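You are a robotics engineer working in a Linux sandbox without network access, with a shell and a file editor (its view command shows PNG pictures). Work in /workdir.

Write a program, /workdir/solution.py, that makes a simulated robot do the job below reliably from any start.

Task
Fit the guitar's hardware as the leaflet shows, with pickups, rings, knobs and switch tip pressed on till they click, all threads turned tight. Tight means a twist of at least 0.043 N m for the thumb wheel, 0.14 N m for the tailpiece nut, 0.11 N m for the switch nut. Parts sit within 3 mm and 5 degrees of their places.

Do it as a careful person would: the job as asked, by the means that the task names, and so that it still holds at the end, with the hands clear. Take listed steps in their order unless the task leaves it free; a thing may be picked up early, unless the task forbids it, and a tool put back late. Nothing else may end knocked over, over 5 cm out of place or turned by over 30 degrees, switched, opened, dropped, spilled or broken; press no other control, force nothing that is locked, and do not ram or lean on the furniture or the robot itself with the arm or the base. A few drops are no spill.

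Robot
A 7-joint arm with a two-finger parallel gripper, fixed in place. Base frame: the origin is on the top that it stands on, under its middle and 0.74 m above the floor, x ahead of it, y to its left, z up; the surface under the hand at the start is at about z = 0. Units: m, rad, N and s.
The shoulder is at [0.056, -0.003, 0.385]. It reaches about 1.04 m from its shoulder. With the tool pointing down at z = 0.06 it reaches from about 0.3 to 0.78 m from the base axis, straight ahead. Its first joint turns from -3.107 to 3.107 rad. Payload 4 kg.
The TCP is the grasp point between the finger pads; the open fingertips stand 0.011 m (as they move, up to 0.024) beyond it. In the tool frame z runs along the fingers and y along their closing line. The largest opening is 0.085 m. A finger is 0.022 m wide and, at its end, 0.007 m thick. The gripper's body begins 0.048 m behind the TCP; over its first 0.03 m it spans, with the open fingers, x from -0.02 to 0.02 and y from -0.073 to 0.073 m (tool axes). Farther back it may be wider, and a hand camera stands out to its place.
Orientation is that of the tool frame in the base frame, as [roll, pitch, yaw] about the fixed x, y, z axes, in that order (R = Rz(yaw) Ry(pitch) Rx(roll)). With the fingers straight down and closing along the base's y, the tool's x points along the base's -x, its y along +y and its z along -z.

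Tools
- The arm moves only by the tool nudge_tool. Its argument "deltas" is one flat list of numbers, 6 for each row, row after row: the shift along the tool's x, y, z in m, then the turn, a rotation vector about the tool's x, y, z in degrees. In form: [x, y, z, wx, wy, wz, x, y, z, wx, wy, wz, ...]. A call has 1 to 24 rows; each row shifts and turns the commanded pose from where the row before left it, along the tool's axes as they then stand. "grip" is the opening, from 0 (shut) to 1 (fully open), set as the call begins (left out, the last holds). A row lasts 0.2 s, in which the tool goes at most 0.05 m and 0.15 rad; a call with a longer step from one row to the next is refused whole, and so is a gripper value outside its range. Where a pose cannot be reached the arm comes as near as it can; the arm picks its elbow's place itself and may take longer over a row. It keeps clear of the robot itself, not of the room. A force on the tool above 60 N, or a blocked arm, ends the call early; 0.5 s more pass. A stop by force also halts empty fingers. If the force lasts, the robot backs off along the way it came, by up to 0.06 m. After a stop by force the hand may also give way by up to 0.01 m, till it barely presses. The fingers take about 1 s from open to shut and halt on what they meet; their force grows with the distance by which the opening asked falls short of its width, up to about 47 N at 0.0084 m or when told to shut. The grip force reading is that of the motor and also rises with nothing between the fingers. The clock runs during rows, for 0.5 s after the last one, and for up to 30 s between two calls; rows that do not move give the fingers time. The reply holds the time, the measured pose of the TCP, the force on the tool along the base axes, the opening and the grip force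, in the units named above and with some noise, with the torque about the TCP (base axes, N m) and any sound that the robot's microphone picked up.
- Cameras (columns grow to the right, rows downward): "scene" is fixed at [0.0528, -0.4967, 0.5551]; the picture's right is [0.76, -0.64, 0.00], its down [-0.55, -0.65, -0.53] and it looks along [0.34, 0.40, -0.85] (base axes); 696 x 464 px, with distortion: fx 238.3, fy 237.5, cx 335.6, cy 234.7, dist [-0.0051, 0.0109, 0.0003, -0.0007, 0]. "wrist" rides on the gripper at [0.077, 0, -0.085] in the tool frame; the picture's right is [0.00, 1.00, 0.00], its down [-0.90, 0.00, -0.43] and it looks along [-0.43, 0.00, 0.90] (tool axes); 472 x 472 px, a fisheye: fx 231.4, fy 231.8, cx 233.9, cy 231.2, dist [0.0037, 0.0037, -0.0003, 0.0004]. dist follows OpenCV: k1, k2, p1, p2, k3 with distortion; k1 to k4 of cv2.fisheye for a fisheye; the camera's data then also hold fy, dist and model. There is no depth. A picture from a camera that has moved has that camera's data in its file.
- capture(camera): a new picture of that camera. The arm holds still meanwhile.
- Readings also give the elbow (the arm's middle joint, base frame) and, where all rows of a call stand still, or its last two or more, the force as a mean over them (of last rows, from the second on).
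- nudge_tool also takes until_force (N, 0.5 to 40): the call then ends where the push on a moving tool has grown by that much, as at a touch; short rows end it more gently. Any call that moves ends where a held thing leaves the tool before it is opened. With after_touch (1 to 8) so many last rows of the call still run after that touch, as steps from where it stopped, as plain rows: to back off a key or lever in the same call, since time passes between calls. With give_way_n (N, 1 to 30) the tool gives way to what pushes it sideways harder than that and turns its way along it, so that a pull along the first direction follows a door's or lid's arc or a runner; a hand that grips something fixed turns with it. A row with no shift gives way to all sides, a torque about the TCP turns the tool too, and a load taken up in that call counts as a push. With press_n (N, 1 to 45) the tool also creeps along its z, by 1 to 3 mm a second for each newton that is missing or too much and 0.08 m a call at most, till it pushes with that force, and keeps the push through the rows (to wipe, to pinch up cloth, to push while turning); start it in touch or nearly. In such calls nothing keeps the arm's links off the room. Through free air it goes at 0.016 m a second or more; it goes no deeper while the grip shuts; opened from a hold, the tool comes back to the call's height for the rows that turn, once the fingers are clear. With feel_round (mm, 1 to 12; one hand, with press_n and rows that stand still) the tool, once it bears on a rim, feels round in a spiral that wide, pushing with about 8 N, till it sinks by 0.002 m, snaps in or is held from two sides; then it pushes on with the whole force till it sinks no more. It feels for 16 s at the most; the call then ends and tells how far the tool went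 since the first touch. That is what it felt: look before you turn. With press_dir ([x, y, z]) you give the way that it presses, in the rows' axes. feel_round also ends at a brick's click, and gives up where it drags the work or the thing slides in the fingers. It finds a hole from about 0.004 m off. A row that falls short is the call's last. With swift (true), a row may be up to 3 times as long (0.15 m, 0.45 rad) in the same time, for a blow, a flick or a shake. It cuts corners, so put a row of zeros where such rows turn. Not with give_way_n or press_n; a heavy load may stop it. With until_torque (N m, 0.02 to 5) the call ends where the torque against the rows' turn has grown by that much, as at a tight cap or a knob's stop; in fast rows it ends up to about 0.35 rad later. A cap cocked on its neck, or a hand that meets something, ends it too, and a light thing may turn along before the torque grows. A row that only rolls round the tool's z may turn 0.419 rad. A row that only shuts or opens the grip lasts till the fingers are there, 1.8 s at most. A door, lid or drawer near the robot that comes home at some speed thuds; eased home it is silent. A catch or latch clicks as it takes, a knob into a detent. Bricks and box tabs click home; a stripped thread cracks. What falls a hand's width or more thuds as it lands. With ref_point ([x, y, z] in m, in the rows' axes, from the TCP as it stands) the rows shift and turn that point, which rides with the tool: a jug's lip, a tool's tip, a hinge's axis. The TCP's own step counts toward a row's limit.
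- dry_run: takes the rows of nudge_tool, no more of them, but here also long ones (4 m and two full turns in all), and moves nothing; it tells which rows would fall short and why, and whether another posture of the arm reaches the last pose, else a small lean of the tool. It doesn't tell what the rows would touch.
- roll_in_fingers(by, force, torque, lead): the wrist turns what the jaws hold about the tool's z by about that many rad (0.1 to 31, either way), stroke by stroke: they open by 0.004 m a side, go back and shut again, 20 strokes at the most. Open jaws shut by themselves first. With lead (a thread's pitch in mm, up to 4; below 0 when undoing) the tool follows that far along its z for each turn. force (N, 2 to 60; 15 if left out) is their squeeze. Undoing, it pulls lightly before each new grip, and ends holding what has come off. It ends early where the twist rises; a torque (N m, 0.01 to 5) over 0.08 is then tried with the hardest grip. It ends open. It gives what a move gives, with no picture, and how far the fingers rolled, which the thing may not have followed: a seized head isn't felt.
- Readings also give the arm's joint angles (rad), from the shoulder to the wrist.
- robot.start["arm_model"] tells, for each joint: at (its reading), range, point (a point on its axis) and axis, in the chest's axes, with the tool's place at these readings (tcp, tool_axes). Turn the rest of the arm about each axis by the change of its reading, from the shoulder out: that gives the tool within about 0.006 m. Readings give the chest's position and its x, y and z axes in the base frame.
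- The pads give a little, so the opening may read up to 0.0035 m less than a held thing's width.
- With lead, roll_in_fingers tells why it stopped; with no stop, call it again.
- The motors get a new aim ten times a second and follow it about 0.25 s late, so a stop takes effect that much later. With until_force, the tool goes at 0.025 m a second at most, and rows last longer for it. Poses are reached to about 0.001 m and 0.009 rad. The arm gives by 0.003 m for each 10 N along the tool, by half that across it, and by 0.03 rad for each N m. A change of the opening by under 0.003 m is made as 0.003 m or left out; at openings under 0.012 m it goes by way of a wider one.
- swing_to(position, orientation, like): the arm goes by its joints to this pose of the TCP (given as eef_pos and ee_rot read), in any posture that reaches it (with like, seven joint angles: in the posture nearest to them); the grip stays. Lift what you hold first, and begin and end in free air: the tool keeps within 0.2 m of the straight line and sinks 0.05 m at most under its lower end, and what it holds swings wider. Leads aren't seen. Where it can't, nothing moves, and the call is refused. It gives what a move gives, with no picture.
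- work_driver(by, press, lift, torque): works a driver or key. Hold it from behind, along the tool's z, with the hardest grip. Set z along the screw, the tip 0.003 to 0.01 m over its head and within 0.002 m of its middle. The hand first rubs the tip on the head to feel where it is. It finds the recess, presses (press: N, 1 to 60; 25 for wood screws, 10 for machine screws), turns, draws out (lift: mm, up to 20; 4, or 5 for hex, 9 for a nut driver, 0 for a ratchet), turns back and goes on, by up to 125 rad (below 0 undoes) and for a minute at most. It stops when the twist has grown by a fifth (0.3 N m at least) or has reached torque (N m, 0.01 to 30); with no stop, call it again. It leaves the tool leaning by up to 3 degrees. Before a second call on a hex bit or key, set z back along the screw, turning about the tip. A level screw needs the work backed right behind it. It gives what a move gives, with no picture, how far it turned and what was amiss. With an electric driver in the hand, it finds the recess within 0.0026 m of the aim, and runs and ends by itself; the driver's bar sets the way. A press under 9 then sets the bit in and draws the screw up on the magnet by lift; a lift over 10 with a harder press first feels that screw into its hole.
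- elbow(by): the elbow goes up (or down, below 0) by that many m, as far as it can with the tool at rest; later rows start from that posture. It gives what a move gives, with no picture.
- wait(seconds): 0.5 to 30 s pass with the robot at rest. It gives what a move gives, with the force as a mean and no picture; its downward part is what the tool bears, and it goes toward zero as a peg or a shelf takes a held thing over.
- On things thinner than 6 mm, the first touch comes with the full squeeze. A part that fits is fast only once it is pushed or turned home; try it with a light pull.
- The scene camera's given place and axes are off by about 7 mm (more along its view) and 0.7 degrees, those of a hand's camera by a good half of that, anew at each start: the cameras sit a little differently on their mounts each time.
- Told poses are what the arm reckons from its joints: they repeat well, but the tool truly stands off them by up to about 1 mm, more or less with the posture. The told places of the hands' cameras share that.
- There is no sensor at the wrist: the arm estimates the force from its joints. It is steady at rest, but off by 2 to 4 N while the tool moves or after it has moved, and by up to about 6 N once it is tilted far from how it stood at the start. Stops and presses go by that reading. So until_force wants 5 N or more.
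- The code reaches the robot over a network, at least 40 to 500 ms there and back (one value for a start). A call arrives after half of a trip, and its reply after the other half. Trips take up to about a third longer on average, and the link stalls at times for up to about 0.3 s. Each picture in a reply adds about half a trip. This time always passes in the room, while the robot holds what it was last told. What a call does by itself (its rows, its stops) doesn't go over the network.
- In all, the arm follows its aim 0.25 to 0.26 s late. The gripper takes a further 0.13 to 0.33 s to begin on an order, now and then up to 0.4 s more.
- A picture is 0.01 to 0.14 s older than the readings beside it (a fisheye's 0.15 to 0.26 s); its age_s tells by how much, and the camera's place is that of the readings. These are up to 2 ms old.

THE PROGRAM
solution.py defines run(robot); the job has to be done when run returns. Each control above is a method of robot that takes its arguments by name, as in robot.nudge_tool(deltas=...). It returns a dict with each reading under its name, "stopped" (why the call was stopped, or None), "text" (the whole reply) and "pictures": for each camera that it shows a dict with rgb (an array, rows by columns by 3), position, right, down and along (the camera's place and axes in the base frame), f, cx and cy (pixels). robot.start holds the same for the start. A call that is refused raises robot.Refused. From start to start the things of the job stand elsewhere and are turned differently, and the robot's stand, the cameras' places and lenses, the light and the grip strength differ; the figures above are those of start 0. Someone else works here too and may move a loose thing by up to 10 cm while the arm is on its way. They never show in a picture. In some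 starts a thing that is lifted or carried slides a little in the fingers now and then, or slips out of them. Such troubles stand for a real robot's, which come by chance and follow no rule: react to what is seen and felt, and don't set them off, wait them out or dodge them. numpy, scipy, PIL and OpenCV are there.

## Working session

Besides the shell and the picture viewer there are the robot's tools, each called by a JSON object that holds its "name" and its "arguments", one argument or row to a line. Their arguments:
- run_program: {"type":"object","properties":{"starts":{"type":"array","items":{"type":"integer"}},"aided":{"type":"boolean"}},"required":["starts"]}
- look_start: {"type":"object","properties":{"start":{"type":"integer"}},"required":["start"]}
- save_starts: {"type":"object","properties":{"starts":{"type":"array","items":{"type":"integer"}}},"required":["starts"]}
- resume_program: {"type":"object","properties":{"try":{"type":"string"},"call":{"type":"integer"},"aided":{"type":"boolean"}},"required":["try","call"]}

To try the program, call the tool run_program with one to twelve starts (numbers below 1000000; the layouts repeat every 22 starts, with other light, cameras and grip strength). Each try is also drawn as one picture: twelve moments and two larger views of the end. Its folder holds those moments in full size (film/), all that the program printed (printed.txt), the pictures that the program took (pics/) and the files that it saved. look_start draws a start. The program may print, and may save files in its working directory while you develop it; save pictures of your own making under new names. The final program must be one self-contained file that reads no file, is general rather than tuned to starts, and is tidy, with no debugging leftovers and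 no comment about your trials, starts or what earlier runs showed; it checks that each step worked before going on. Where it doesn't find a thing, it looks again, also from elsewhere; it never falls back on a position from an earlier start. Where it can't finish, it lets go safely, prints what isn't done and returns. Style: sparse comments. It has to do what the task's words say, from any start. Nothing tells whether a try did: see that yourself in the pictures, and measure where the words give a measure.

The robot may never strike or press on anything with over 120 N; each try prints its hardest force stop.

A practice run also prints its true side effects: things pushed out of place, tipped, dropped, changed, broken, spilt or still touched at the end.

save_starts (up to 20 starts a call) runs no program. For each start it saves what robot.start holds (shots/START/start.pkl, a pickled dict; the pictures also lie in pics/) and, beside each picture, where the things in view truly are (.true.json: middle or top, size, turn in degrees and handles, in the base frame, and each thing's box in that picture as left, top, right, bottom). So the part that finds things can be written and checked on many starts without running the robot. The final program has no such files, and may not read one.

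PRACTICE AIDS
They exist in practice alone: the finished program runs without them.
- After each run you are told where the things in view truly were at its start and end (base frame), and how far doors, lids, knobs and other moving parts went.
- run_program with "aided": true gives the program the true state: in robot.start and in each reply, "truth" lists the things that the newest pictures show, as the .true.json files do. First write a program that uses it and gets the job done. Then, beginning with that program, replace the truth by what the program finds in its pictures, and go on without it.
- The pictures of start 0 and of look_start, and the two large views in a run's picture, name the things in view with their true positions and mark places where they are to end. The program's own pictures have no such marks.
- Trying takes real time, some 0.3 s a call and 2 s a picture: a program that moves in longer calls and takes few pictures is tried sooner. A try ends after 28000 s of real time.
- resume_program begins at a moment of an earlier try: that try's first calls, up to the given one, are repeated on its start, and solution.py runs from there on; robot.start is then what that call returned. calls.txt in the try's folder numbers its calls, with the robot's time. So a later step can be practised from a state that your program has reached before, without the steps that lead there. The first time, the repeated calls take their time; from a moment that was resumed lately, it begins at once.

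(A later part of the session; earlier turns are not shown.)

{"name": "run_program", "arguments": {
  "starts": [44,45,46,51,52,54,57,58,60,61],
  "aided": true
}}

```text
start 44: the program ran to its end; ended at 16572 s after 8130 calls; force stops 0; side effects: none; picture: runs/044_start44/film.png
truly, at the start (base frame, m): guitar bridge middle [0.505, -0.092, 0.006], turned 169.0 degrees; guitar tailpiece middle [0.483, -0.374, 0.006], turned -3.0 degrees; switch plate middle [0.168, -0.285, 0.018], turned 90.0 degrees; guitar pickup middle [0.111, 0.411, 0.013], turned -80.0 degrees; pickup ring middle [0.403, -0.22, 0.004], turned -2.0 degrees; guitar pickup middle [0.251, 0.387, 0.013], turned 37.0 degrees; pickup ring middle [0.32, -0.236, 0.004], turned -20.0 degrees; thumb wheel middle [0.168, -0.185, 0.019], turned -90.0 degrees; tailpiece nut middle [0.022, -0.25, 0.007], turned 146.0 degrees; thumb wheel middle [0.168, -0.235, 0.019], turned -90.0 degrees; tailpiece nut middle [-0.016, -0.347, 0.007], turned 6.0 degrees; volume knob middle [0.233, -0.185, 0.008], turned -90.0 degrees; volume knob middle [0.071, -0.484, 0.008], turned -124.0 degrees; tone knob middle [0.5, -0.203, 0.008], turned -100.0 degrees; tone knob middle [0.254, -0.345, 0.008], turned -55.0 degrees; switch nut middle [0.164, -0.35, 0.016], turned -92.0 degrees
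truly, at the end (base frame, m): guitar bridge middle [0.283, 0.127, 0.057], turned -91.0 degrees; guitar tailpiece middle [0.285, 0.179, 0.049], turned -91.0 degrees; switch plate middle [0.359, -0.072, 0.045], turned 148.0 degrees; guitar pickup middle [0.282, 0.074, 0.042], turned -91.0 degrees; pickup ring middle [0.28, -0.022, 0.047], turned 89.0 degrees; guitar pickup middle [0.28, -0.022, 0.042], turned -91.0 degrees; pickup ring middle [0.282, 0.074, 0.047], turned 89.0 degrees; thumb wheel middle [0.374, 0.382, 0.003], turned -116.0 degrees; tailpiece nut middle [0.326, 0.179, 0.061], turned -95.0 degrees; tailpiece nut middle [0.244, 0.181, 0.061], turned 126.0 degrees; volume knob middle [0.131, 0.043, 0.01], turned -168.0 degrees; volume knob middle [0.194, 0.062, 0.053], turned -50.0 degrees; tone knob middle [0.17, 0.176, 0.053], turned 8.0 degrees; tone knob middle [0.194, 0.232, 0.053], turned 78.0 degrees; switch nut middle [0.359, -0.072, 0.051], turned 41.0 degrees; switch tip middle [0.359, -0.072, 0.071], turned -40.0 degrees
FAILED 1 thumb wheel dev: one survey only
FAILED 5 bridge a step failed every time
FAILED 14 gold knob dev: one survey only
Not done: [] cpu 5059 MB 375

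start 45: the program ran to its end; ended at 6720 s after 3125 calls; force stops 0; side effects: none; picture: runs/044_start45/film.png
truly, at the start (base frame, m): guitar bridge middle [0.505, -0.174, 0.006], turned -14.0 degrees; guitar tailpiece middle [0.472, -0.357, 0.006], turned -1.0 degrees; switch plate middle [0.168, -0.235, 0.018], turned 90.0 degrees; guitar pickup middle [0.164, 0.43, 0.013], turned -82.0 degrees; pickup ring middle [0.403, -0.17, 0.004], turned -2.0 degrees; guitar pickup middle [0.4, 0.493, 0.013], turned 107.0 degrees; pickup ring middle [0.398, -0.342, 0.004], turned 6.0 degrees; thumb wheel middle [0.168, -0.135, 0.019], turned -90.0 degrees; tailpiece nut middle [0.106, -0.218, 0.007], turned -175.0 degrees; thumb wheel middle [0.168, -0.186, 0.019], turned -87.0 degrees; tailpiece nut middle [0.03, -0.324, 0.007], turned -10.0 degrees; volume knob middle [0.233, -0.135, 0.008], turned -90.0 degrees; volume knob middle [0.103, -0.448, 0.008], turned -146.0 degrees; tone knob middle [0.327, -0.202, 0.008], turned -92.0 degrees; tone knob middle [0.231, -0.212, 0.008], turned -82.0 degrees; switch nut middle [0.168, -0.284, 0.02], turned -102.0 degrees
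truly, at the end (base frame, m): guitar bridge middle [0.285, 0.165, 0.059], turned 90.0 degrees; guitar tailpiece middle [0.286, 0.218, 0.049], turned 90.0 degrees; switch plate middle [0.363, -0.034, 0.045], turned 139.0 degrees; guitar pickup middle [0.285, 0.111, 0.042], turned -91.0 degrees; pickup ring middle [0.284, 0.111, 0.047], turned 89.0 degrees; guitar pickup middle [0.284, 0.015, 0.042], turned 90.0 degrees; pickup ring middle [0.284, 0.015, 0.047], turned 90.0 degrees; tailpiece nut middle [0.326, 0.217, 0.061], turned -69.0 degrees; tailpiece nut middle [0.244, 0.218, 0.061], turned 101.0 degrees; volume knob middle [0.196, 0.098, 0.053], turned -16.0 degrees; volume knob middle [0.177, 0.154, 0.053], turned -4.0 degrees; tone knob middle [0.194, 0.268, 0.053], turned -105.0 degrees; tone knob middle [0.171, 0.212, 0.053], turned 22.0 degrees; switch nut middle [0.363, -0.033, 0.051], turned 49.0 degrees; switch tip middle [0.363, -0.033, 0.071], turned -96.0 degrees; electric guitar middle [0.281, -0.134, 0.037], turned -90.0 degrees
FAILED 11 switch nut dev: one survey only
Not done: [] cpu 701 MB 358

start 46: the program ran to its end; ended at 5852 s after 2254 calls; force stops 0; side effects: none; picture: runs/044_start46/film.png
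truly, at the start (base frame, m): guitar bridge middle [0.496, -0.175, 0.006], turned -21.0 degrees; guitar tailpiece middle [0.488, -0.431, 0.006], turned 172.0 degrees; switch plate middle [0.168, -0.335, 0.018], turned 90.0 degrees; guitar pickup middle [0.075, 0.407, 0.013], turned -34.0 degrees; pickup ring middle [0.403, -0.27, 0.004], turned -2.0 degrees; guitar pickup middle [0.458, 0.356, 0.013], turned -156.0 degrees; pickup ring middle [0.318, -0.29, 0.004], turned 9.0 degrees; thumb wheel middle [0.168, -0.235, 0.019], turned -90.0 degrees; tailpiece nut middle [0.047, -0.465, 0.007], turned 57.0 degrees; thumb wheel middle [0.157, -0.27, 0.011], turned -84.0 degrees; tailpiece nut middle [-0.043, -0.418, 0.007], turned -20.0 degrees; volume knob middle [0.233, -0.235, 0.008], turned -90.0 degrees; volume knob middle [0.245, -0.333, 0.008], turned -123.0 degrees; tone knob middle [0.016, -0.291, 0.008], turned -21.0 degrees; tone knob middle [0.253, -0.398, 0.008], turned -84.0 degrees; switch nut middle [0.168, -0.385, 0.02], turned -90.0 degrees
truly, at the end (base frame, m): guitar bridge middle [0.304, 0.075, 0.059], turned -91.0 degrees; guitar tailpiece middle [0.306, 0.127, 0.049], turned -91.0 degrees; switch plate middle [0.381, -0.124, 0.045], turned 148.0 degrees; guitar pickup middle [0.304, 0.022, 0.042], turned -91.0 degrees; pickup ring middle [0.302, -0.074, 0.047], turned 89.0 degrees; guitar pickup middle [0.302, -0.074, 0.042], turned 89.0 degrees; pickup ring middle [0.304, 0.022, 0.047], turned 89.0 degrees; tailpiece nut middle [0.346, 0.127, 0.061], turned 162.0 degrees; tailpiece nut middle [0.264, 0.128, 0.061], turned 64.0 degrees; volume knob middle [0.215, 0.009, 0.053], turned 58.0 degrees; volume knob middle [0.196, 0.066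, 0.053], turned -47.0 degrees; tone knob middle [0.214, 0.179, 0.053], turned 126.0 degrees; tone knob middle [0.191, 0.124, 0.053], turned 60.0 degrees; switch nut middle [0.381, -0.124, 0.051], turned -42.0 degrees; switch tip middle [0.381, -0.124, 0.071], turned 62.0 degrees; electric guitar middle [0.297, -0.223, 0.037], turned -91.0 degrees
Not done: [] cpu 403 MB 338

start 51: the program ran to its end; ended at 6636 s after 3093 calls; force stops 0; side effects: none; picture: runs/044_start51/film.png
truly, at the start (base frame, m): guitar bridge middle [0.505, -0.237, 0.006], turned 1.0 degrees; guitar tailpiece middle [0.493, -0.507, 0.006], turned 164.0 degrees; switch plate middle [0.168, -0.335, 0.018], turned 90.0 degrees; guitar pickup middle [0.19, 0.33, 0.013], turned -79.0 degrees; pickup ring middle [0.403, -0.27, 0.004], turned -2.0 degrees; guitar pickup middle [0.283, 0.33, 0.013], turned 72.0 degrees; pickup ring middle [0.272, -0.309, 0.004], turned -16.0 degrees; thumb wheel middle [0.168, -0.235, 0.019], turned -90.0 degrees; tailpiece nut middle [0.1, -0.588, 0.007], turned 68.0 degrees; thumb wheel middle [0.165, -0.27, 0.015], turned -93.0 degrees; tailpiece nut middle [0.005, -0.45, 0.007], turned 103.0 degrees; volume knob middle [0.092, -0.3, 0.008], turned -80.0 degrees; volume knob middle [0.492, -0.336, 0.008], turned -81.0 degrees; tone knob middle [0.009, -0.235, 0.008], turned -69.0 degrees; tone knob middle [0.345, -0.355, 0.008], turned -103.0 degrees; switch nut middle [0.168, -0.385, 0.02], turned -90.0 degrees
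truly, at the end (base frame, m): guitar bridge middle [0.303, 0.071, 0.059], turned -91.0 degrees; guitar tailpiece middle [0.303, 0.124, 0.049], turned 89.0 degrees; switch plate middle [0.379, -0.127, 0.045], turned 134.0 degrees; guitar pickup middle [0.302, 0.018, 0.042], turned -90.0 degrees; pickup ring middle [0.3, -0.078, 0.047], turned 89.0 degrees; guitar pickup middle [0.3, -0.078, 0.042], turned 89.0 degrees; pickup ring middle [0.295, -0.03, 0.047], turned 88.0 degrees; tailpiece nut middle [0.262, 0.124, 0.061], turned 113.0 degrees; tailpiece nut middle [0.344, 0.123, 0.061], turned -153.0 degrees; volume knob middle [0.194, 0.062, 0.053], turned 148.0 degrees; volume knob middle [0.213, 0.005, 0.053], turned -22.0 degrees; tone knob middle [0.212, 0.175, 0.053], turned 80.0 degrees; tone knob middle [0.189, 0.12, 0.053], turned -59.0 degrees; switch nut middle [0.379, -0.128, 0.051], turned 22.0 degrees; switch tip middle [0.379, -0.128, 0.071], turned -102.0 degrees; electric guitar middle [0.295, -0.227, 0.037], turned -91.0 degrees
FAILED 9 pickup ring a step failed every time
Not done: [] cpu 821 MB 338

start 52: the program ran to its end; ended at 4907 s after 2453 calls; force stops 1, the hardest at 201 N; side effects: wj guitar was pushed out of place; picture: runs/044_start52/film.png
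truly, at the start (base frame, m): guitar bridge middle [0.468, -0.38, 0.006], turned 1.0 degrees; guitar tailpiece middle [0.509, -0.322, 0.006], turned 175.0 degrees; switch plate middle [0.168, -0.435, 0.018], turned 90.0 degrees; guitar pickup middle [0.178, 0.333, 0.013], turned 27.0 degrees; pickup ring middle [0.403, -0.37, 0.004], turned -2.0 degrees; guitar pickup middle [0.363, 0.308, 0.013], turned 11.0 degrees; pickup ring middle [-0.001, -0.525, 0.004], turned -81.0 degrees; thumb wheel middle [0.168, -0.335, 0.019], turned -90.0 degrees; tailpiece nut middle [0.095, -0.448, 0.007], turned -25.0 degrees; thumb wheel middle [0.181, -0.37, 0.011], turned -90.0 degrees; tailpiece nut middle [0.002, -0.467, 0.007], turned -25.0 degrees; volume knob middle [0.233, -0.335, 0.008], turned -90.0 degrees; tone knob middle [0.226, -0.427, 0.008], turned -93.0 degrees; switch nut middle [0.168, -0.485, 0.02], turned -90.0 degrees; switch tip middle [0.493, -0.459, 0.006], turned -125.0 degrees; guitar leaflet middle [0.637, -0.42, 0.133], turned -90.0 degrees
truly, at the end (base frame, m): guitar bridge middle [0.301, 0.024, 0.059], turned 90.0 degrees; guitar tailpiece middle [0.302, 0.076, 0.049], turned -90.0 degrees; switch plate middle [0.381, -0.173, 0.045], turned 134.0 degrees; guitar pickup middle [0.301, -0.03, 0.042], turned -90.0 degrees; pickup ring middle [0.301, -0.126, 0.047], turned 91.0 degrees; guitar pickup middle [0.301, -0.126, 0.042], turned -89.0 degrees; pickup ring middle [0.301, -0.03, 0.047], turned 90.0 degrees; tailpiece nut middle [0.26, 0.076, 0.061], turned 73.0 degrees; tailpiece nut middle [0.342, 0.076, 0.062], turned 59.0 degrees; volume knob middle [0.213, -0.044, 0.053], turned 45.0 degrees; volume knob middle [0.193, 0.012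, 0.053], turned -81.0 degrees; tone knob middle [0.187, 0.07, 0.053], turned 40.0 degrees; tone knob middle [0.209, 0.126, 0.053], turned -61.0 degrees; switch nut middle [0.381, -0.174, 0.051], turned -56.0 degrees; switch tip middle [0.381, -0.174, 0.071], turned -47.0 degrees; electric guitar middle [0.299, -0.275, 0.037], turned -90.0 degrees
Not done: [] cpu 413 MB 335

start 54: the program ran to its end; ended at 10318 s after 4321 calls; force stops 1, the hardest at 60 N; side effects: none; picture: runs/044_start54/film.png
truly, at the start (base frame, m): guitar bridge middle [0.485, -0.421, 0.006], turned 11.0 degrees; guitar tailpiece middle [0.505, -0.27, 0.006], turned -16.0 degrees; switch plate middle [0.168, -0.335, 0.018], turned 90.0 degrees; guitar pickup middle [0.273, 0.411, 0.013], turned 133.0 degrees; pickup ring middle [0.403, -0.27, 0.004], turned -2.0 degrees; guitar pickup middle [0.401, 0.329, 0.013], turned 102.0 degrees; pickup ring middle [0.357, -0.412, 0.004], turned 7.0 degrees; thumb wheel middle [0.155, -0.249, 0.011], turned -94.0 degrees; tailpiece nut middle [0.083, -0.258, 0.007], turned 12.0 degrees; thumb wheel middle [0.168, -0.285, 0.019], turned -90.0 degrees; tailpiece nut middle [0.038, -0.456, 0.007], turned -17.0 degrees; volume knob middle [0.498, -0.147, 0.008], turned -134.0 degrees; volume knob middle [0.296, -0.398, 0.008], turned -65.0 degrees; tone knob middle [0.267, -0.349, 0.008], turned -60.0 degrees; tone knob middle [0.11, -0.433, 0.008], turned -94.0 degrees; switch nut middle [0.168, -0.385, 0.02], turned -90.0 degrees
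truly, at the end (base frame, m): guitar bridge middle [0.062, -0.543, 0.007], turned 83.0 degrees; guitar tailpiece middle [0.299, 0.123, 0.049], turned 89.0 degrees; switch plate middle [0.373, -0.129, 0.045], turned -89.0 degrees; guitar pickup middle [0.297, 0.017, 0.042], turned 89.0 degrees; pickup ring middle [0.295, -0.079, 0.047], turned 88.0 degrees; guitar pickup middle [0.295, -0.079, 0.042], turned 89.0 degrees; pickup ring middle [0.297, 0.017, 0.047], turned -91.0 degrees; thumb wheel middle [0.335, 0.07, 0.05], turned 57.0 degrees; tailpiece nut middle [0.34, 0.122, 0.061], turned 105.0 degrees; thumb wheel middle [0.261, 0.072, 0.05], turned -5.0 degrees; tailpiece nut middle [0.258, 0.124, 0.061], turned 92.0 degrees; volume knob middle [0.209, 0.005, 0.053], turned -75.0 degrees; volume knob middle [0.19, 0.061, 0.053], turned 8.0 degrees; tone knob middle [0.185, 0.119, 0.053], turned -16.0 degrees; tone knob middle [0.208, 0.175, 0.053], turned 39.0 degrees; switch nut middle [0.374, -0.129, 0.051], turned -43.0 degrees
FAILED 5 bridge dev: one survey only
Not done: [] cpu 2173 MB 369

start 57: the program ran to its end; ended at 11146 s after 5177 calls; force stops 0; side effects: wj tail nut on the floor; picture: runs/044_start57/film.png
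truly, at the start (base frame, m): guitar bridge middle [0.498, -0.168, 0.006], turned -28.0 degrees; guitar tailpiece middle [0.503, -0.376, 0.006], turned -8.0 degrees; switch plate middle [0.168, -0.335, 0.018], turned 90.0 degrees; guitar pickup middle [0.263, 0.366, 0.013], turned -51.0 degrees; pickup ring middle [0.403, -0.27, 0.004], turned -2.0 degrees; guitar pickup middle [0.374, 0.36, 0.013], turned 30.0 degrees; pickup ring middle [0.359, -0.451, 0.004], turned -12.0 degrees; thumb wheel middle [0.168, -0.235, 0.019], turned -90.0 degrees; tailpiece nut middle [-0.038, -0.283, 0.007], turned 76.0 degrees; thumb wheel middle [0.18, -0.274, 0.011], turned -86.0 degrees; tailpiece nut middle [0.03, -0.397, 0.007], turned 37.0 degrees; volume knob middle [0.233, -0.235, 0.008], turned -90.0 degrees; volume knob middle [0.028, -0.56, 0.008], turned 37.0 degrees; tone knob middle [0.331, -0.304, 0.008], turned -110.0 degrees; tone knob middle [0.116, -0.307, 0.008], turned -101.0 degrees; switch nut middle [0.168, -0.385, 0.02], turned -90.0 degrees
truly, at the end (base frame, m): guitar bridge middle [0.111, -0.527, 0.044], turned -88.0 degrees; guitar tailpiece middle [0.298, 0.128, 0.049], turned -91.0 degrees; switch plate middle [0.373, -0.123, 0.045], turned 148.0 degrees; guitar pickup middle [0.297, 0.022, 0.042], turned -91.0 degrees; pickup ring middle [0.295, -0.074, 0.047], turned 90.0 degrees; guitar pickup middle [0.295, -0.074, 0.042], turned -91.0 degrees; pickup ring middle [0.297, 0.022, 0.047], turned 89.0 degrees; thumb wheel middle [0.335, 0.076, 0.05], turned -18.0 degrees; thumb wheel middle [0.261, 0.077, 0.05], turned 80.0 degrees; tailpiece nut middle [0.34, 0.127, 0.062], turned 163.0 degrees; volume knob middle [0.208, 0.01, 0.053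], turned -92.0 degrees; volume knob middle [0.189, 0.066, 0.053], turned -118.0 degrees; tone knob middle [0.185, 0.125, 0.053], turned -31.0 degrees; tone knob middle [0.208, 0.18, 0.053], turned -43.0 degrees; switch nut middle [0.374, -0.123, 0.051], turned -8.0 degrees; switch tip middle [0.374, -0.123, 0.071], turned -153.0 degrees
FAILED 4 tailpiece nut dev: one survey only
FAILED 5 bridge dev: one survey only
Not done: [] cpu 2442 MB 368

start 58: the program ran to its end; ended at 15615 s after 7548 calls; force stops 0; side effects: none; picture: runs/044_start58/film.png
truly, at the start (base frame, m): guitar bridge middle [0.491, -0.153, 0.006], turned -18.0 degrees; guitar tailpiece middle [0.468, -0.41, 0.006], turned -1.0 degrees; switch plate middle [0.168, -0.335, 0.018], turned 90.0 degrees; guitar pickup middle [0.097, 0.317, 0.013], turned 134.0 degrees; pickup ring middle [0.403, -0.27, 0.004], turned -2.0 degrees; guitar pickup middle [0.286, 0.416, 0.013], turned 19.0 degrees; pickup ring middle [0.321, -0.316, 0.004], turned 19.0 degrees; thumb wheel middle [0.168, -0.235, 0.019], turned -90.0 degrees; tailpiece nut middle [0.118, -0.47, 0.007], turned -81.0 degrees; thumb wheel middle [0.168, -0.285, 0.019], turned -90.0 degrees; volume knob middle [0.481, -0.319, 0.008], turned -8.0 degrees; volume knob middle [0.117, -0.301, 0.008], turned -154.0 degrees; tone knob middle [0.127, -0.237, 0.008], turned -89.0 degrees; tone knob middle [0.508, -0.482, 0.008], turned 165.0 degrees; switch nut middle [0.168, -0.385, 0.02], turned -90.0 degrees; switch tip middle [0.078, -0.441, 0.006], turned 76.0 degrees
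truly, at the end (base frame, m): guitar bridge middle [0.298, 0.076, 0.057], turned -91.0 degrees; guitar tailpiece middle [0.349, 0.089, 0.049], turned -124.0 degrees; switch plate middle [0.374, -0.123, 0.045], turned 148.0 degrees; guitar pickup middle [0.297, 0.022, 0.042], turned 88.0 degrees; pickup ring middle [0.296, -0.074, 0.047], turned 89.0 degrees; guitar pickup middle [0.296, -0.074, 0.042], turned 89.0 degrees; pickup ring middle [0.297, 0.022, 0.047], turned 88.0 degrees; thumb wheel middle [0.386, 0.293, 0.003], turned -99.0 degrees; tailpiece nut middle [0.259, 0.129, 0.062], turned -30.0 degrees; tailpiece nut middle [0.341, 0.128, 0.062], turned -123.0 degrees; volume knob middle [0.19, 0.067, 0.053], turned 80.0 degrees; volume knob middle [0.209, 0.01, 0.053], turned -151.0 degrees; tone knob middle [0.185, 0.125, 0.053], turned -50.0 degrees; tone knob middle [0.209, 0.18, 0.053], turned -31.0 degrees; switch nut middle [0.375, -0.123, 0.051], turned -69.0 degrees; switch tip middle [0.286, -0.603, 0.052], turned -85.0 degrees
FAILED 1 thumb wheel a step failed every time
FAILED 2 tailpiece dev: one survey only
FAILED 5 bridge dev: one survey only
FAILED 12 switch tip dev: one survey only
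Not done: [] cpu 3335 MB 383

start 60: the program ran to its end; ended at 8377 s after 3655 calls; force stops 0; side effects: none; picture: runs/044_start60/film.png
truly, at the start (base frame, m): guitar bridge middle [0.49, -0.204, 0.006], turned -162.0 degrees; guitar tailpiece middle [0.485, -0.386, 0.006], turned 2.0 degrees; switch plate middle [0.168, -0.285, 0.018], turned 90.0 degrees; guitar pickup middle [0.379, 0.45, 0.013], turned 90.0 degrees; pickup ring middle [0.403, -0.22, 0.004], turned -2.0 degrees; guitar pickup middle [0.294, 0.37, 0.013], turned 48.0 degrees; pickup ring middle [0.322, -0.278, 0.004], turned -10.0 degrees; thumb wheel middle [0.168, -0.185, 0.019], turned -90.0 degrees; tailpiece nut middle [0.028, -0.426, 0.007], turned -54.0 degrees; thumb wheel middle [0.168, -0.235, 0.019], turned -90.0 degrees; volume knob middle [0.483, -0.094, 0.008], turned 127.0 degrees; volume knob middle [0.252, -0.265, 0.008], turned -98.0 degrees; tone knob middle [-0.004, -0.376, 0.008], turned 74.0 degrees; tone knob middle [0.105, -0.229, 0.008], turned -170.0 degrees; switch nut middle [0.168, -0.335, 0.02], turned -90.0 degrees; switch tip middle [0.108, -0.413, 0.006], turned -118.0 degrees
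truly, at the end (base frame, m): guitar bridge middle [0.298, 0.123, 0.059], turned -91.0 degrees; guitar tailpiece middle [0.299, 0.175, 0.049], turned -91.0 degrees; switch plate middle [0.373, -0.077, 0.045], turned 144.0 degrees; guitar pickup middle [0.296, 0.069, 0.042], turned 88.0 degrees; pickup ring middle [0.296, 0.069, 0.047], turned 89.0 degrees; guitar pickup middle [0.294, -0.027, 0.042], turned -91.0 degrees; pickup ring middle [0.294, -0.027, 0.047], turned 88.0 degrees; tailpiece nut middle [0.258, 0.176, 0.061], turned -5.0 degrees; tailpiece nut middle [0.34, 0.174, 0.061], turned 28.0 degrees; volume knob middle [0.189, 0.114, 0.053], turned 130.0 degrees; volume knob middle [0.208, 0.057, 0.053], turned -54.0 degrees; tone knob middle [0.185, 0.172, 0.053], turned -122.0 degrees; switch nut middle [0.373, -0.076, 0.051], turned -42.0 degrees; switch tip middle [0.373, -0.076, 0.071], turned -117.0 degrees; electric guitar middle [0.289, -0.176, 0.037], turned -91.0 degrees
FAILED 5 bridge a step failed every time
Not done: [] cpu 2281 MB 351

start 61: the program ran to its end; ended at 5970 s after 2795 calls; force stops 0; side effects: none; picture: runs/044_start61/film.png
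truly, at the start (base frame, m): guitar bridge middle [0.489, -0.209, 0.006], turned 19.0 degrees; guitar tailpiece middle [0.482, -0.349, 0.006], turned -2.0 degrees; switch plate middle [0.168, -0.235, 0.018], turned 90.0 degrees; guitar pickup middle [0.034, 0.323, 0.013], turned 16.0 degrees; pickup ring middle [0.403, -0.17, 0.004], turned -2.0 degrees; guitar pickup middle [0.161, 0.432, 0.013], turned 58.0 degrees; pickup ring middle [0.37, -0.327, 0.004], turned 11.0 degrees; thumb wheel middle [0.173, -0.15, 0.011], turned -86.0 degrees; tailpiece nut middle [0.11, -0.22, 0.007], turned -19.0 degrees; thumb wheel middle [0.168, -0.185, 0.019], turned -90.0 degrees; tailpiece nut middle [0.113, -0.345, 0.007], turned 170.0 degrees; volume knob middle [0.233, -0.135, 0.008], turned -90.0 degrees; volume knob middle [0.086, -0.454, 0.008], turned -57.0 degrees; tone knob middle [0.325, -0.181, 0.008], turned -75.0 degrees; tone knob middle [0.065, -0.321, 0.008], turned -64.0 degrees; switch nut middle [0.168, -0.285, 0.02], turned -90.0 degrees
truly, at the end (base frame, m): guitar bridge middle [0.287, 0.17, 0.059], turned 89.0 degrees; guitar tailpiece middle [0.288, 0.223, 0.049], turned -91.0 degrees; switch plate middle [0.365, -0.028, 0.045], turned 163.0 degrees; guitar pickup middle [0.287, 0.117, 0.042], turned -91.0 degrees; pickup ring middle [0.287, 0.117, 0.047], turned 89.0 degrees; guitar pickup middle [0.292, 0.256, 0.056], turned 83.0 degrees; pickup ring middle [0.286, 0.021, 0.047], turned 89.0 degrees; tailpiece nut middle [0.248, 0.224, 0.062], turned 61.0 degrees; thumb wheel middle [0.325, 0.17, 0.05], turned 1.0 degrees; tailpiece nut middle [0.33, 0.222, 0.061], turned -76.0 degrees; volume knob middle [0.199, 0.104, 0.053], turned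 -16.0 degrees; volume knob middle [0.18, 0.161, 0.053], turned 94.0 degrees; tone knob middle [0.175, 0.219, 0.053], turned -16.0 degrees; tone knob middle [0.198, 0.274, 0.053], turned 97.0 degrees; switch nut middle [0.365, -0.028, 0.051], turned 49.0 degrees; switch tip middle [0.365, -0.028, 0.071], turned -29.0 degrees
FAILED 6 silver pickup dev: one survey only
Not done: [] cpu 1429 MB 364
```

```bash
cd /workdir; cat dev/fails.py; for s in 44 45 46 51 52 54 57 58 60 61; do echo == $s drops $(grep -c DROP runs/044_start$s/log.txt) $(grep FAILED runs/044_start$s/log.txt | cut -c1-60| tr '\n' ';'); done
```

```text
import sys,re,glob
d=glob.glob('/workdir/runs/%s'%sys.argv[1])[0]; jobs=[int(x) for x in sys.argv[2].split(',')]; N=int(sys.argv[3]) if len(sys.argv)>3 else 16
seg={};cur=None
for l in open(d+'/log.txt'):
    m=re.search(r'JOB (\d+)',l)
    if m: cur=int(m.group(1))
    l=re.sub(r' \d+s\]',']',l.rstrip()); l=re.sub(r' \d+s rail True 2 \d+','',l); l=re.sub(r'\s+',' ',l).replace("weak []","").replace('Trying again: ','').replace('. ',' ').replace('.]',']')
    l=re.sub(r'weak \[.*\]','',l); l=re.sub(r'inspect .*? -> ','inspect -> ',l); l=re.sub(r'noted 4 search.*','',l)
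    if re.fullmatch(r'\[\d+\] *',l) or 'register' in l: continue
    l=re.sub(r'lack \[.*?\]','',l)
    seg.setdefault(cur,[]).append(l[:190])
for j in jobs:
    print('\n'.join(seg[j][:N])); 
    if len(seg[j])>N: print('   ... %d more; last: %s'%(len(seg[j])-N,seg[j][-1]))
== 44 drops 7 >>> FAILED 1 thumb wheel dev: one survey only;>>> FAILED 5 bridge a step failed every time;>>> FAILED 14 gold knob dev: one survey only;
== 45 drops 9 >>> FAILED 11 switch nut dev: one survey only;
== 46 drops 9
== 51 drops 9 >>> FAILED 9 pickup ring a step failed every time;
== 52 drops 8
== 54 drops 6 >>> FAILED 5 bridge dev: one survey only;
== 57 drops 11 >>> FAILED 4 tailpiece nut dev: one survey only;>>> FAILED 5 bridge dev: one survey only;
== 58 drops 9 >>> FAILED 1 thumb wheel a step failed every time;>>> FAILED 2 tailpiece dev: one survey only;>>> FAILED 5 bridge dev: one survey only;>>> FAILED 12 switch tip dev: one survey only;
== 60 drops 11 >>> FAILED 5 bridge a step failed every time;
== 61 drops 10 >>> FAILED 6 silver pickup dev: one survey only;
```

```bash
cd /workdir; grep -n -i "stopped" runs/044_start52/trace.txt | grep -v "until_force\|twist" | cut -c1-330 | head; grep -n "register\|turn by\|JOB\|>>>" runs/044_start52/log.txt | cut -c1-120 | head -70
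```

```text
343:342 690 put_on>push nudge 4 {'press_n': 8, 'feel_round': 3} [263.8 -28.6  79.4] [-194.7   15.5] F [1.2 1.5 0.4] w 18.5 40N ['the tool went since the first touch: [0.0, -0.0002, -0.0001]', 'stopped in row 4: it sank and bears again, or is held from two sides; the commanded pose is now the measured o']
345:344 698 put_on>push nudge 4 {'press_n': 8, 'feel_round': 6} [263.8 -28.7  79.2] [-194.8   15.6] F [0.2 1.3 1.1] w 18.5 40N ['the tool went since the first touch: [-0.0001, -0.0001, -0.0001]', 'stopped in row 4: it sank and bears again, or is held from two sides; the commanded pose is now the measured o']
719:718 1541 fasten>screw>run_down nudge 16 {'grip': 0.12941176470588237} [345.8  72.4  95. ] [-152.4    9.7] F [1.  0.5 0. ] w 10.3 0N ['stops so far: 1, the hardest at 201 N', 'stopped in row 8: the force on the tool passed its limit at 201 N (the readings are from after the stop); the ']
1379:1378 2885 fasten>lift nudge 3  [ 301.4 -116.5   75.3] [89.2 15.4] F [ 0.9 -0.5  0. ] w 74.8 0N ['stops so far: 1, the hardest at 201 N', 'stopped in row 3: the held thing left the tool; the commanded pose is now the measured one']
1444:1443 2991 fasten>lift nudge 3  [302.8 -21.7  79.8] [89.2 20.6] F [-0.3  0.3 -1.9] w 72.8 0N ['stops so far: 1, the hardest at 201 N', 'stopped in row 3: the held thing left the tool; the commanded pose is now the measured one']
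1737:1736 3604 put_on>push nudge 4 {'press_n': 8, 'feel_round': 3} [219.  -41.4  75.8] [-195.7   20.7] F [-0.2  0.   2.2] w 24.4 56N ['the tool went since the first touch: [0.0002, -0.0002, -0.0082]', 'stops so far: 1, the hardest at 201 N', 'stopped in row 4: it sank and bears again, or is held from two sides; the commanded pos
3:[127 197s] JOB 0 thumb wheel
11:[254 525s] JOB 1 thumb wheel
15:>>> Trying again: the thumb wheel left the fingers
25:[440 946s] JOB 2 tailpiece
29:>>> Trying again: the tailpiece left the fingers
39:[581 1238s] JOB 3 tailpiece nut
43:>>> Trying again: the tailpiece nut left the fingers
50:>>> Trying again: the tailpiece nut could not be turned
51:[755 1601s] register [-60.7  71.8 -28. ]
54:[770 1627s] turn by 22.9
55:[793 1690s] register [-7.5 55.4 -3. ]
56:[793 1690s] turn by 3.0
57:[814 1729s] register [-1.2 54.8 -0.9]
61:[851 1807s] JOB 4 tailpiece nut
71:[1012 2200s] JOB 5 bridge
76:[1061 2280s] JOB 6 silver pickup
80:>>> Trying again: the silver pickup left the fingers
91:[1210 2576s] JOB 7 black pickup
95:>>> Trying again: the black pickup left the fingers
103:[1324 2801s] JOB 8 pickup ring
109:[1387 2896s] JOB 9 pickup ring
115:[1452 3002s] JOB 10 switch plate
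120:[1502 3079s] JOB 11 switch nut
128:[1635 3414s] JOB 12 switch tip
134:[1696 3530s] JOB 13 gold knob
140:[1762 3640s] JOB 14 gold knob
141:[1767 3646s] turn by 8.5
142:[1786 3688s] register [22.5 56.2  6.7]
146:>>> Trying again: the gold knob left the fingers
152:[1871 3864s] turn by -8.0
153:[1895 3917s] register [-1.4 55.  -1. ]
159:[1968 4032s] JOB 15 black knob
163:>>> Trying again: the black knob left the fingers
171:[2081 4241s] JOB 16 black knob
190:[2264 4550s] turn by -6.6
191:[2285 4599s] register [-18.5  55.7  -7.5]
201:>>> Trying again: the black knob left the fingers
204:[2408 4819s] turn by 7.5
205:[2431 4875s] register [-1.9 53.1 -0. ]
208:>>> Not done: [] cpu 413 MB 335
```

```bash
cd /workdir && python dev/fails.py 044_start44 1 24; echo; python dev/fails.py 044_start44 14 24; echo; python dev/fails.py 044_start45 11 30
```

```text
[463] JOB 1 thumb wheel
[488] inspect -> thumb wheel 1.00 [ 50 409 3] t180*
[488] pick [-135 25.8] w 19 30
[503] put down thumb wheel 1.00 [ 50 410 3] t180* [-127.5 25.6]
[524] inspect -> thumb wheel 1.00 [ 50 409 3] t180* err [-0.6 0 0 ] dyaw 0 tilt 180
[524] pick [-135 25.8] w 19 30
[543] put down thumb wheel 1.00 [ 50 410 3] t180* [-127.5 25.7]
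[564] inspect -> thumb wheel 1.00 [ 51 411 3] t180*
[564] pick [-135 25.8] w 19 30
[579] put down thumb wheel 1.00 [ 50 410 3] t180* [-127.7 25.6]
[600] inspect -> thumb wheel 1.00 [ 50 410 3] t180* err [-0.5 -0.5 0 ] dyaw 0 tilt 180
[600] pick [-135 25.8] w 19 30
[616] put down thumb wheel 1.00 [ 50 410 3] t180* [-127.5 25.7]
[637] inspect -> thumb wheel 1.00 [ 50 410 3] t180* err [-0.1 -0.8 0 ] dyaw 0 tilt 180
[637] pick [-135 25.8] w 19 30
[655] put down thumb wheel 1.00 [ 50 410 3] t180* [-127.5 25.7]
[676] inspect -> thumb wheel 1.00 [ 51 411 3] t180* err [-0.5 -0.7 0 ] dyaw 0 tilt 180
[676] pick [-135 25.8] w 19 30
[691] put down thumb wheel 1.00 [ 50 410 3] t180* [-127.4 25.8]
[712] inspect -> thumb wheel 1.00 [ 50 410 3] t180* err [-0.2 -0.6 0 ] dyaw 0 tilt 180
[712] pick [-135 25.8] w 19 30
[727] put down thumb wheel 1.00 [ 50 410 3] t180* [-127.7 25.7]
[748] inspect -> thumb wheel 1.00 [ 50 410 3] t180* err [-0.1 -0.3 0 ] dyaw 0 tilt 180
[748] pick [-135 25.8] w 19 30
   ... 168 more; last: >>> FAILED 1 thumb wheel dev: one survey only

[7633] JOB 14 gold knob
[7657] inspect -> gold knob 1.00 [-172 72 10] t170* err [-0.5 -0.1 0.3] dyaw 0 tilt 169
[7657] drag gold knob 1.00 [-172 72 10] t170* False gold knob 1.00 [-172 72 10] t170* [-108.2 31.6]
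[7725] noted 18 survey  
[7751] inspect -> gold knob 1.00 [-172 72 10] t171* err [-0.5 -0.4 0.2] dyaw 0 tilt 169
[7751] drag gold knob 1.00 [-172 72 10] t171* False gold knob 1.00 [-172 72 10] t171* [-107.3 31.6]
[7751] turn by -11.0
[7862] noted 23 survey  
[7888] inspect -> gold knob 1.00 [-173 72 10] t172* err [-0.7 -0.4 0.1] dyaw 0 tilt 169
[7888] drag gold knob 1.00 [-173 72 10] t172* False gold knob 1.00 [-173 72 10] t172* [-107.6 31.4]
[7888] turn by 21.8
>>> FAILED 14 gold knob dev: one survey only

[1533] JOB 11 switch nut
[1558] inspect -> switch nut 1.00 [-134 -305 20] t0 err [1.1 0.5 0 ] dyaw 0 tilt 0
[1558] pick [-255 10.3] w 21 32
[1569] DROP u 0.03 at [-134 -305 109]
>>> the switch nut left the fingers
[1592] found ['switch nut 0.59 [-130 -343 4] t0*'] truth []
[1615] inspect -> switch nut 1.00 [-130 -343 4] t0*
[1615] pick [90 25.8] w 21 32
[1634] put on [-179.9 25.8]
[1645] touch 3.6 home 3.8 [-179.9 5.6]
[1666] touch 3.8 home 3.8 [-180.1 5.8]
[1678] roll False
[1689] roll False
[1698] roll False
[1710] roll False
[1722] roll False
[1731] roll False
>>> the switch nut is not tight
[1754] inspect -> None None
[1767] found ['switch nut 0.32 [169 16 6] t78*'] truth [([80, -48, 51], 180)]
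[1789] inspect -> None None
[1803] found ['switch nut 0.37 [ 77 -108 14] t90*'] truth [([80, -48, 51], 180)]
[1826] inspect -> None None
[1840] found ['switch nut 0.33 [ 16 -47 46] t99*'] truth [([80, -48, 51], 180)]
[1862] inspect -> switch nut 1.00 [ 11 -49 48] t84* err [-68.9 -1 -2.5] dyaw 0 tilt 180
[1862] drag switch nut 1.00 [ 11 -49 48] t84* False switch nut 1.00 [ 11 -49 48] t84* [-235.2 -0.2]
[1926] noted 17 survey  
[1947] inspect -> switch nut 1.00 [ 253 -446 10] t90*
[1955] drag switch nut 1.00 [ 253 -446 10] t90* True switch nut 1.00 [ 253 -446 10] t90* [ 0.2 -10 ]
[1977] inspect -> None None
   ... 29 more; last: >>> FAILED 11 switch nut dev: one survey only
```

```bash
cd /workdir && sed -n 1,60p runs/044_start52/log.txt | cut -c1-200; sed -n 690,722p runs/044_start52/trace.txt | cut -c1-260; cat dev/rv.py
```

```text
[43 64s] guitar [ 302.5 -178.3   -0. ] mount [-0.9  3.9 -3.8  6.4  4.  -3.2] gains [8.7 8.5 8.6]
[127 197s] noted 23 survey 27s rail True 2 16 lack ['black knob'] weak ['gold knob 0.21 [ -13. -274.    8.] t0']
[127 197s] JOB 0 thumb wheel
[149 262s] inspect thumb wheel 0.56 [-135. -156.   19.] t0 -> thumb wheel 1.00 [-135. -156.   19.] t0 err [-0.5  0.9  0. ] dyaw 0 tilt 0
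[149 262s] pick [-255.     5.7] w 19 30 
[167 298s] put on [-180.     5.7]
[178 314s] touch 7.0 home 3.8 [-180.1   10.2] 
[219 450s] touch 3.9 home 3.8 [-179.8   10.1] 
[244 502s] touch 3.9 home 3.8 [-180.1   10.2] 
[252 523s] roll True
[254 525s] JOB 1 thumb wheel
[275 558s] inspect thumb wheel 0.66 [-122. -191.   11.] t0 -> thumb wheel 1.00 [-122. -191.   11.] t0 err [-0.1  1.   0. ] dyaw 0 tilt 0
[275 558s] pick [30.  15.5] w 19 30 
[287 584s] DROP u 0.12 at [ -52. -112.  126.]
>>> Trying again: the thumb wheel left the fingers
[308 616s] noted 4 search thumb wheel 1.00 [-17. -48. 100.] t0* 8s rail True 2 15 lack ['black knob'] weak ['gold knob 0.21 [ -13. -274.    8.] t0']
[308 616s]    found ['thumb wheel 0.58 [-21. -51.  58.] t0*'] truth [([37, 149, 50], 0), ([-21, -53, 57], 0)]
[324 656s] inspect thumb wheel 0.58 [-21. -51.  58.] t0* -> thumb wheel 1.00 [-21. -52.  58.] t0* err [-0.2  1.1  1.5] dyaw 0 tilt 0
[324 656s] pick [-225.    15.5] w 19 30 
[347 702s] put on [-194.8   15.5]
[361 720s] touch 7.1 home 3.8 [-195.    15.7] 
[406 870s] touch 3.9 home 3.8 [-194.9   15.5] 
[430 923s] touch 4.1 home 3.8 [-195.    15.4] 
[438 944s] roll True
[440 946s] JOB 2 tailpiece
[460 973s] inspect tailpiece 0.49 [ 206. -143.    6.] t0 -> tailpiece 1.00 [ 206. -143.    6.] t0 err [-0.3  0.8  0. ] dyaw 0 tilt 0
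[460 973s] pick [85.3 10.3] w 18 29 
[475 1000s] DROP u 0.66 at [ 70. 162. 125.]
>>> Trying again: the tailpiece left the fingers
[497 1041s] noted 4 search tailpiece 1.00 [  8. 207. 102.] t0* 42s rail True 2 14 lack ['black knob'] weak ['gold knob 0.21 [ -13. -274.    8.] t0']
[497 1041s]    found ['tailpiece 0.44 [ 56. 169.  49.] t0*'] truth [([57, 168, 49], 0)]
[513 1108s] inspect tailpiece 0.44 [ 56. 169.  49.] t0* -> tailpiece 1.00 [ 57. 169.  49.] t0* err [-0.8  0.3  0.2] dyaw -0 tilt 0
[513 1108s] pick [-198.3    5.7] w 18 29 
[528 1141s] put down tailpiece 1.00 [-330. -170.    6.] t0* [75.7  5.7]
[551 1186s] inspect tailpiece 1.00 [-330. -170.    6.] t0* -> tailpiece 1.00 [-330. -170.    6.] t0* err [-0.6  1.4  0. ] dyaw -0 tilt 0
[551 1186s] pick [75.7 10.3] w 18 29 
[569 1220s] put on [-180.    10.3]
[580 1236s] touch -0.1 home -0.2 [-180.1   10.3] 
[581 1238s] JOB 3 tailpiece nut
[601 1266s] inspect tailpiece nut 0.41 [-208. -268.    6.] t0 -> tailpiece nut 1.00 [-207. -269.    6.] t0 err [ 0.   0.7 -0.5] dyaw 0 tilt 0
[601 1266s] pick [90.   5.7] w 20 31 
[611 1285s] DROP u 0.03 at [-207. -271.   60.]
>>> Trying again: the tailpiece nut left the fingers
[631 1311s] noted 4 search tailpiece nut 1.00 [-207. -270.   70.] t0* 5s rail True 2 13 lack ['black knob'] weak ['gold knob 0.21 [ -13. -274.    8.] t0']
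[631 1311s]    found ['tailpiece nut 0.50 [-207. -267.    6.] t0*'] truth [([-206, -269, 7], 0), ([-300, -289, 7], 0)]
[646 1335s] inspect tailpiece nut 0.39 [-301. -287.    6.] t0 -> tailpiece nut 1.00 [-301. -288.    6.] t0 err [-0.1  1.1 -0.5] dyaw 0 tilt 0
[646 1335s] pick [90.   5.7] w 20 31 
[665 1367s] put on [-179.6    5.9]
[676 1381s] touch 17.4 home 12.3 [-180.2    5.8] 
>>> Trying again: the tailpiece nut could not be turned
[755 1601s] register [-60.7  71.8 -28. ]
[770 1627s] noted 4 search tailpiece nut 1.00 [ 41. 202.  67.] t0* 7s rail True 2 13 lack ['black knob'] weak ['tailpiece nut 0.25 [155. 325.   3.] t0*', 'gold knob 0.21 [ -13. -274.    8.] t0']
[770 1627s]    found ['tailpiece nut 0.25 [155. 325.   3.] t0*'] truth [([-206, -269, 7], 0), ([70, 230, 62], 0)]
[770 1627s] turn by 22.9
[793 1690s] register [-7.5 55.4 -3. ]
[793 1690s] turn by 3.0
[814 1729s] register [-1.2 54.8 -0.9]
[820 1738s] touch 11.8 home 12.3 [-165.7    5.6] 
[841 1785s] touch 11.5 home 12.3 [-166.     5.8] 
[849 1805s] roll True
689 1417 fasten>screw>run_down nudge 16 {'grip': 0.3411764705882353} [344.6  26.7  82.9] [-115.    10.3] F [2.1 1.8 2.4] w 28.8 0N 
690 1422 fasten>screw>run_down nudge 16 {'grip': 0.12941176470588237} [345.8  20.5  82.7] [-235.8   10.4] F [3.7 4.  0.6] w 20.0 46N 
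691 1426 fasten>screw>run_down nudge 16 {'grip': 0.3411764705882353} [345.3  27.1  82.4] [-115.    10.1] F [0.  3.  0.9] w 28.8 0N 
692 1430 fasten>screw>run_down nudge 16 {'grip': 0.12941176470588237} [346.3  20.   82.4] [-235.7   10.4] F [3.4 4.1 0.1] w 20.0 46N 
693 1434 fasten>screw>run_down nudge 16 {'grip': 0.3411764705882353} [345.2  27.   82.9] [-115.    10.3] F [-0.7  4.   0.4] w 28.8 0N 
694 1439 fasten>screw>run_down nudge 16 {'grip': 0.12941176470588237} [346.2  20.   82.7] [-235.6   10.5] F [3.1 2.4 0. ] w 20.0 46N 
695 1444 fasten>screw>run_down nudge 16 {'grip': 0.3411764705882353} [345.1  27.1  82.9] [-114.8   10.2] F [ 2.2  2.7 -0.2] w 28.8 0N 
696 1448 fasten>screw>run_down nudge 16 {'grip': 0.12941176470588237} [345.8  20.2  82.4] [-235.6   10.5] F [ 2.6  2.8 -1.3] w 20.0 46N 
697 1452 fasten>screw>run_down nudge 16 {'grip': 0.3411764705882353} [345.2  27.1  83.1] [-115.    10.2] F [ 1.8  3.1 -0.5] w 28.8 0N 
698 1457 fasten>screw>run_down nudge 16 {'grip': 0.12941176470588237} [346.1  20.1  82.7] [-235.6   10.6] F [ 3.2  2.1 -1.5] w 20.0 46N 
699 1461 fasten>screw>run_down nudge 16 {'grip': 0.3411764705882353} [345.7  27.2  83.4] [-115.1   10.3] F [ 1.3  3.  -1.3] w 28.8 0N 
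700 1465 fasten>screw>run_down nudge 16 {'grip': 0.12941176470588237} [346.1  20.   82.8] [-235.4   10.4] F [3.  2.6 0.4] w 20.0 46N 
701 1469 fasten>screw>run_down nudge 16 {'grip': 0.3411764705882353} [345.1  27.2  82.8] [-114.8   10.2] F [ 0.1  2.1 -0.2] w 28.8 0N 
702 1474 fasten>screw>run_down nudge 16 {'grip': 0.12941176470588237} [346.4  20.1  82.6] [-235.6   10.4] F [3.4 3.9 1. ] w 20.0 46N 
703 1478 fasten>screw>run_down nudge 16 {'grip': 0.3411764705882353} [345.5  27.2  83.1] [-114.9   10.3] F [0.8 1.2 1.5] w 28.8 0N 
704 1482 fasten>screw>run_down nudge 16 {'grip': 0.12941176470588237} [346.3  19.9  82.8] [-235.6   10.3] F [2.5 0.7 0.1] w 20.0 46N 
705 1486 fasten>screw>run_down nudge 16 {'grip': 0.3411764705882353} [345.1  27.2  82.7] [-114.8   10.3] F [1.2 0.7 2.1] w 28.8 0N 
706 1491 fasten>screw>run_down nudge 16 {'grip': 0.12941176470588237} [346.   19.9  82.5] [-235.8   10.4] F [3.2 3.2 1. ] w 20.0 46N 
707 1495 fasten>screw>run_down nudge 16 {'grip': 0.3411764705882353} [345.5  27.1  82.7] [-114.7   10.4] F [-0.1  2.   0.7] w 28.8 0N 
708 1499 fasten>screw>run_down nudge 16 {'grip': 0.12941176470588237} [346.2  20.   82.6] [-235.6   10.3] F [2.5 0.9 0.6] w 19.6 46N 
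709 1503 fasten>screw>run_down nudge 16 {'grip': 0.3411764705882353} [345.1  27.1  83.1] [-114.7   10.2] F [1.6 1.7 0.8] w 28.8 0N 
710 1508 fasten>screw>run_down nudge 16 {'grip': 0.12941176470588237} [346.   20.   82.8] [-235.4   10.4] F [ 1.5  1.  -0.7] w 19.6 46N 
711 1512 fasten>screw>run_down nudge 16 {'grip': 0.3411764705882353} [345.5  27.5  82.6] [-114.9   10.5] F [ 0.8  2.8 -0.1] w 28.4 0N 
712 1516 fasten>screw>run_down nudge 16 {'grip': 0.12941176470588237} [345.9  20.3  82.2] [-235.5   10.5] F [3.4 4.5 0.2] w 19.6 46N 
713 1521 fasten>screw>run_down nudge 16 {'grip': 0.3411764705882353} [345.3  27.1  83. ] [-115.    10.4] F [ 0.7  3.6 -0.1] w 29.7 0N 
714 1525 fasten>screw>run_down nudge 16 {'grip': 0.12941176470588237} [346.1  20.1  82.5] [-235.4   10.5] F [2.9 4.1 1.1] w 19.6 46N 
715 1529 fasten>screw>run_down nudge 16 {'grip': 0.3411764705882353} [344.7  27.1  82.8] [-114.9   10.1] F [0.3 1.8 1.3] w 29.7 0N 
716 1534 fasten>screw>run_down nudge 16 {'grip': 0.12941176470588237} [345.9  20.6  82.3] [-235.5   10.7] F [ 1.9  4.2 -1.3] w 19.1 46N 
717 1538 fasten>screw>run_down nudge 16 {'grip': 0.3411764705882353} [345.3  26.9  82.7] [-114.7   10.2] F [-0.2  2.2 -0.4] w 29.7 0N 
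718 1541 fasten>screw>run_down nudge 16 {'grip': 0.12941176470588237} [345.8  72.4  95. ] [-152.4    9.7] F [1.  0.5 0. ] w 10.3 0N ['stops so far: 1, the hardest at 201 N', 'stopped in row 8: the force on the tool passed its limit at 201 N (the readings are f
719 1542 free_hand>grip nudge 1 {'grip': 0.21529411764705883} [345.7  72.   95. ] [-152.1    9.9] F [0.7 1.2 1. ] w 18.5 0N ['stops so far: 1, the hardest at 201 N']
720 1543 free_hand>lift nudge 5  [345.7  71.3 135.6] [-152.2    9.9] F [ 0.4  1.1 -1.8] w 18.5 0N ['stops so far: 1, the hardest at 201 N']
721 1545 check_guitar>grip nudge 1 {'grip': 1.0} [345.5  71.3 135.2] [-152.2    9.9] F [ 0.4  1.  -1.9] w 85.1 0N ['stops so far: 1, the hardest at 201 N']
"""views of a logged run: views(run) -> {call: View}, state(run, n)"""
import sys,pickle,glob,json,io; sys.path.insert(0,'/workdir/dev')
from ds import *
import sol
CONST=list(LOOKS)+JOBS+[Part,Room,Guitar,Chain,Grasp]
class Upk(pickle.Unpickler):
    def persistent_load(s,i): return CONST[int(i)]
def folder(run): return glob.glob('/workdir/runs/%s*'%run)[0]
def state(run,n=99): return Upk(open('%s/state%02d.pkl'%(folder(run),n),'rb')).load()
def views(run,calls=None):
    st=state(run); d=folder(run); shots=pickle.load(open(d+'/shots.pkl','rb'))
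    files=sorted((f for f in glob.glob(d+'/pics/*_wrist.png') if not f.endswith('/000_wrist.png')),key=lambda f:int(f.split('/')[-1].split('_')[0]))
    files=files[len(files)-len(shots):]; out={}
    for f,(n,told,focal,centre,bend,opening,truth) in zip(files,shots):
        if calls is not None and n not in calls: continue
        j=json.load(open(f[:-3]+'json')); j['rgb']=cv2.imread(f)[:,:,::-1]
        assert np.abs(np.array(j['position'])*1000-told[0]).max()<.01,(f,n)
        out[n]=View(j,opening,st['mount'],st['gains']); out[n].truth=truth
    return out
def fitter(run,n=99):
    f=Fitter.__new__(Fitter); f.__dict__.update(state(run,n)); return f
```

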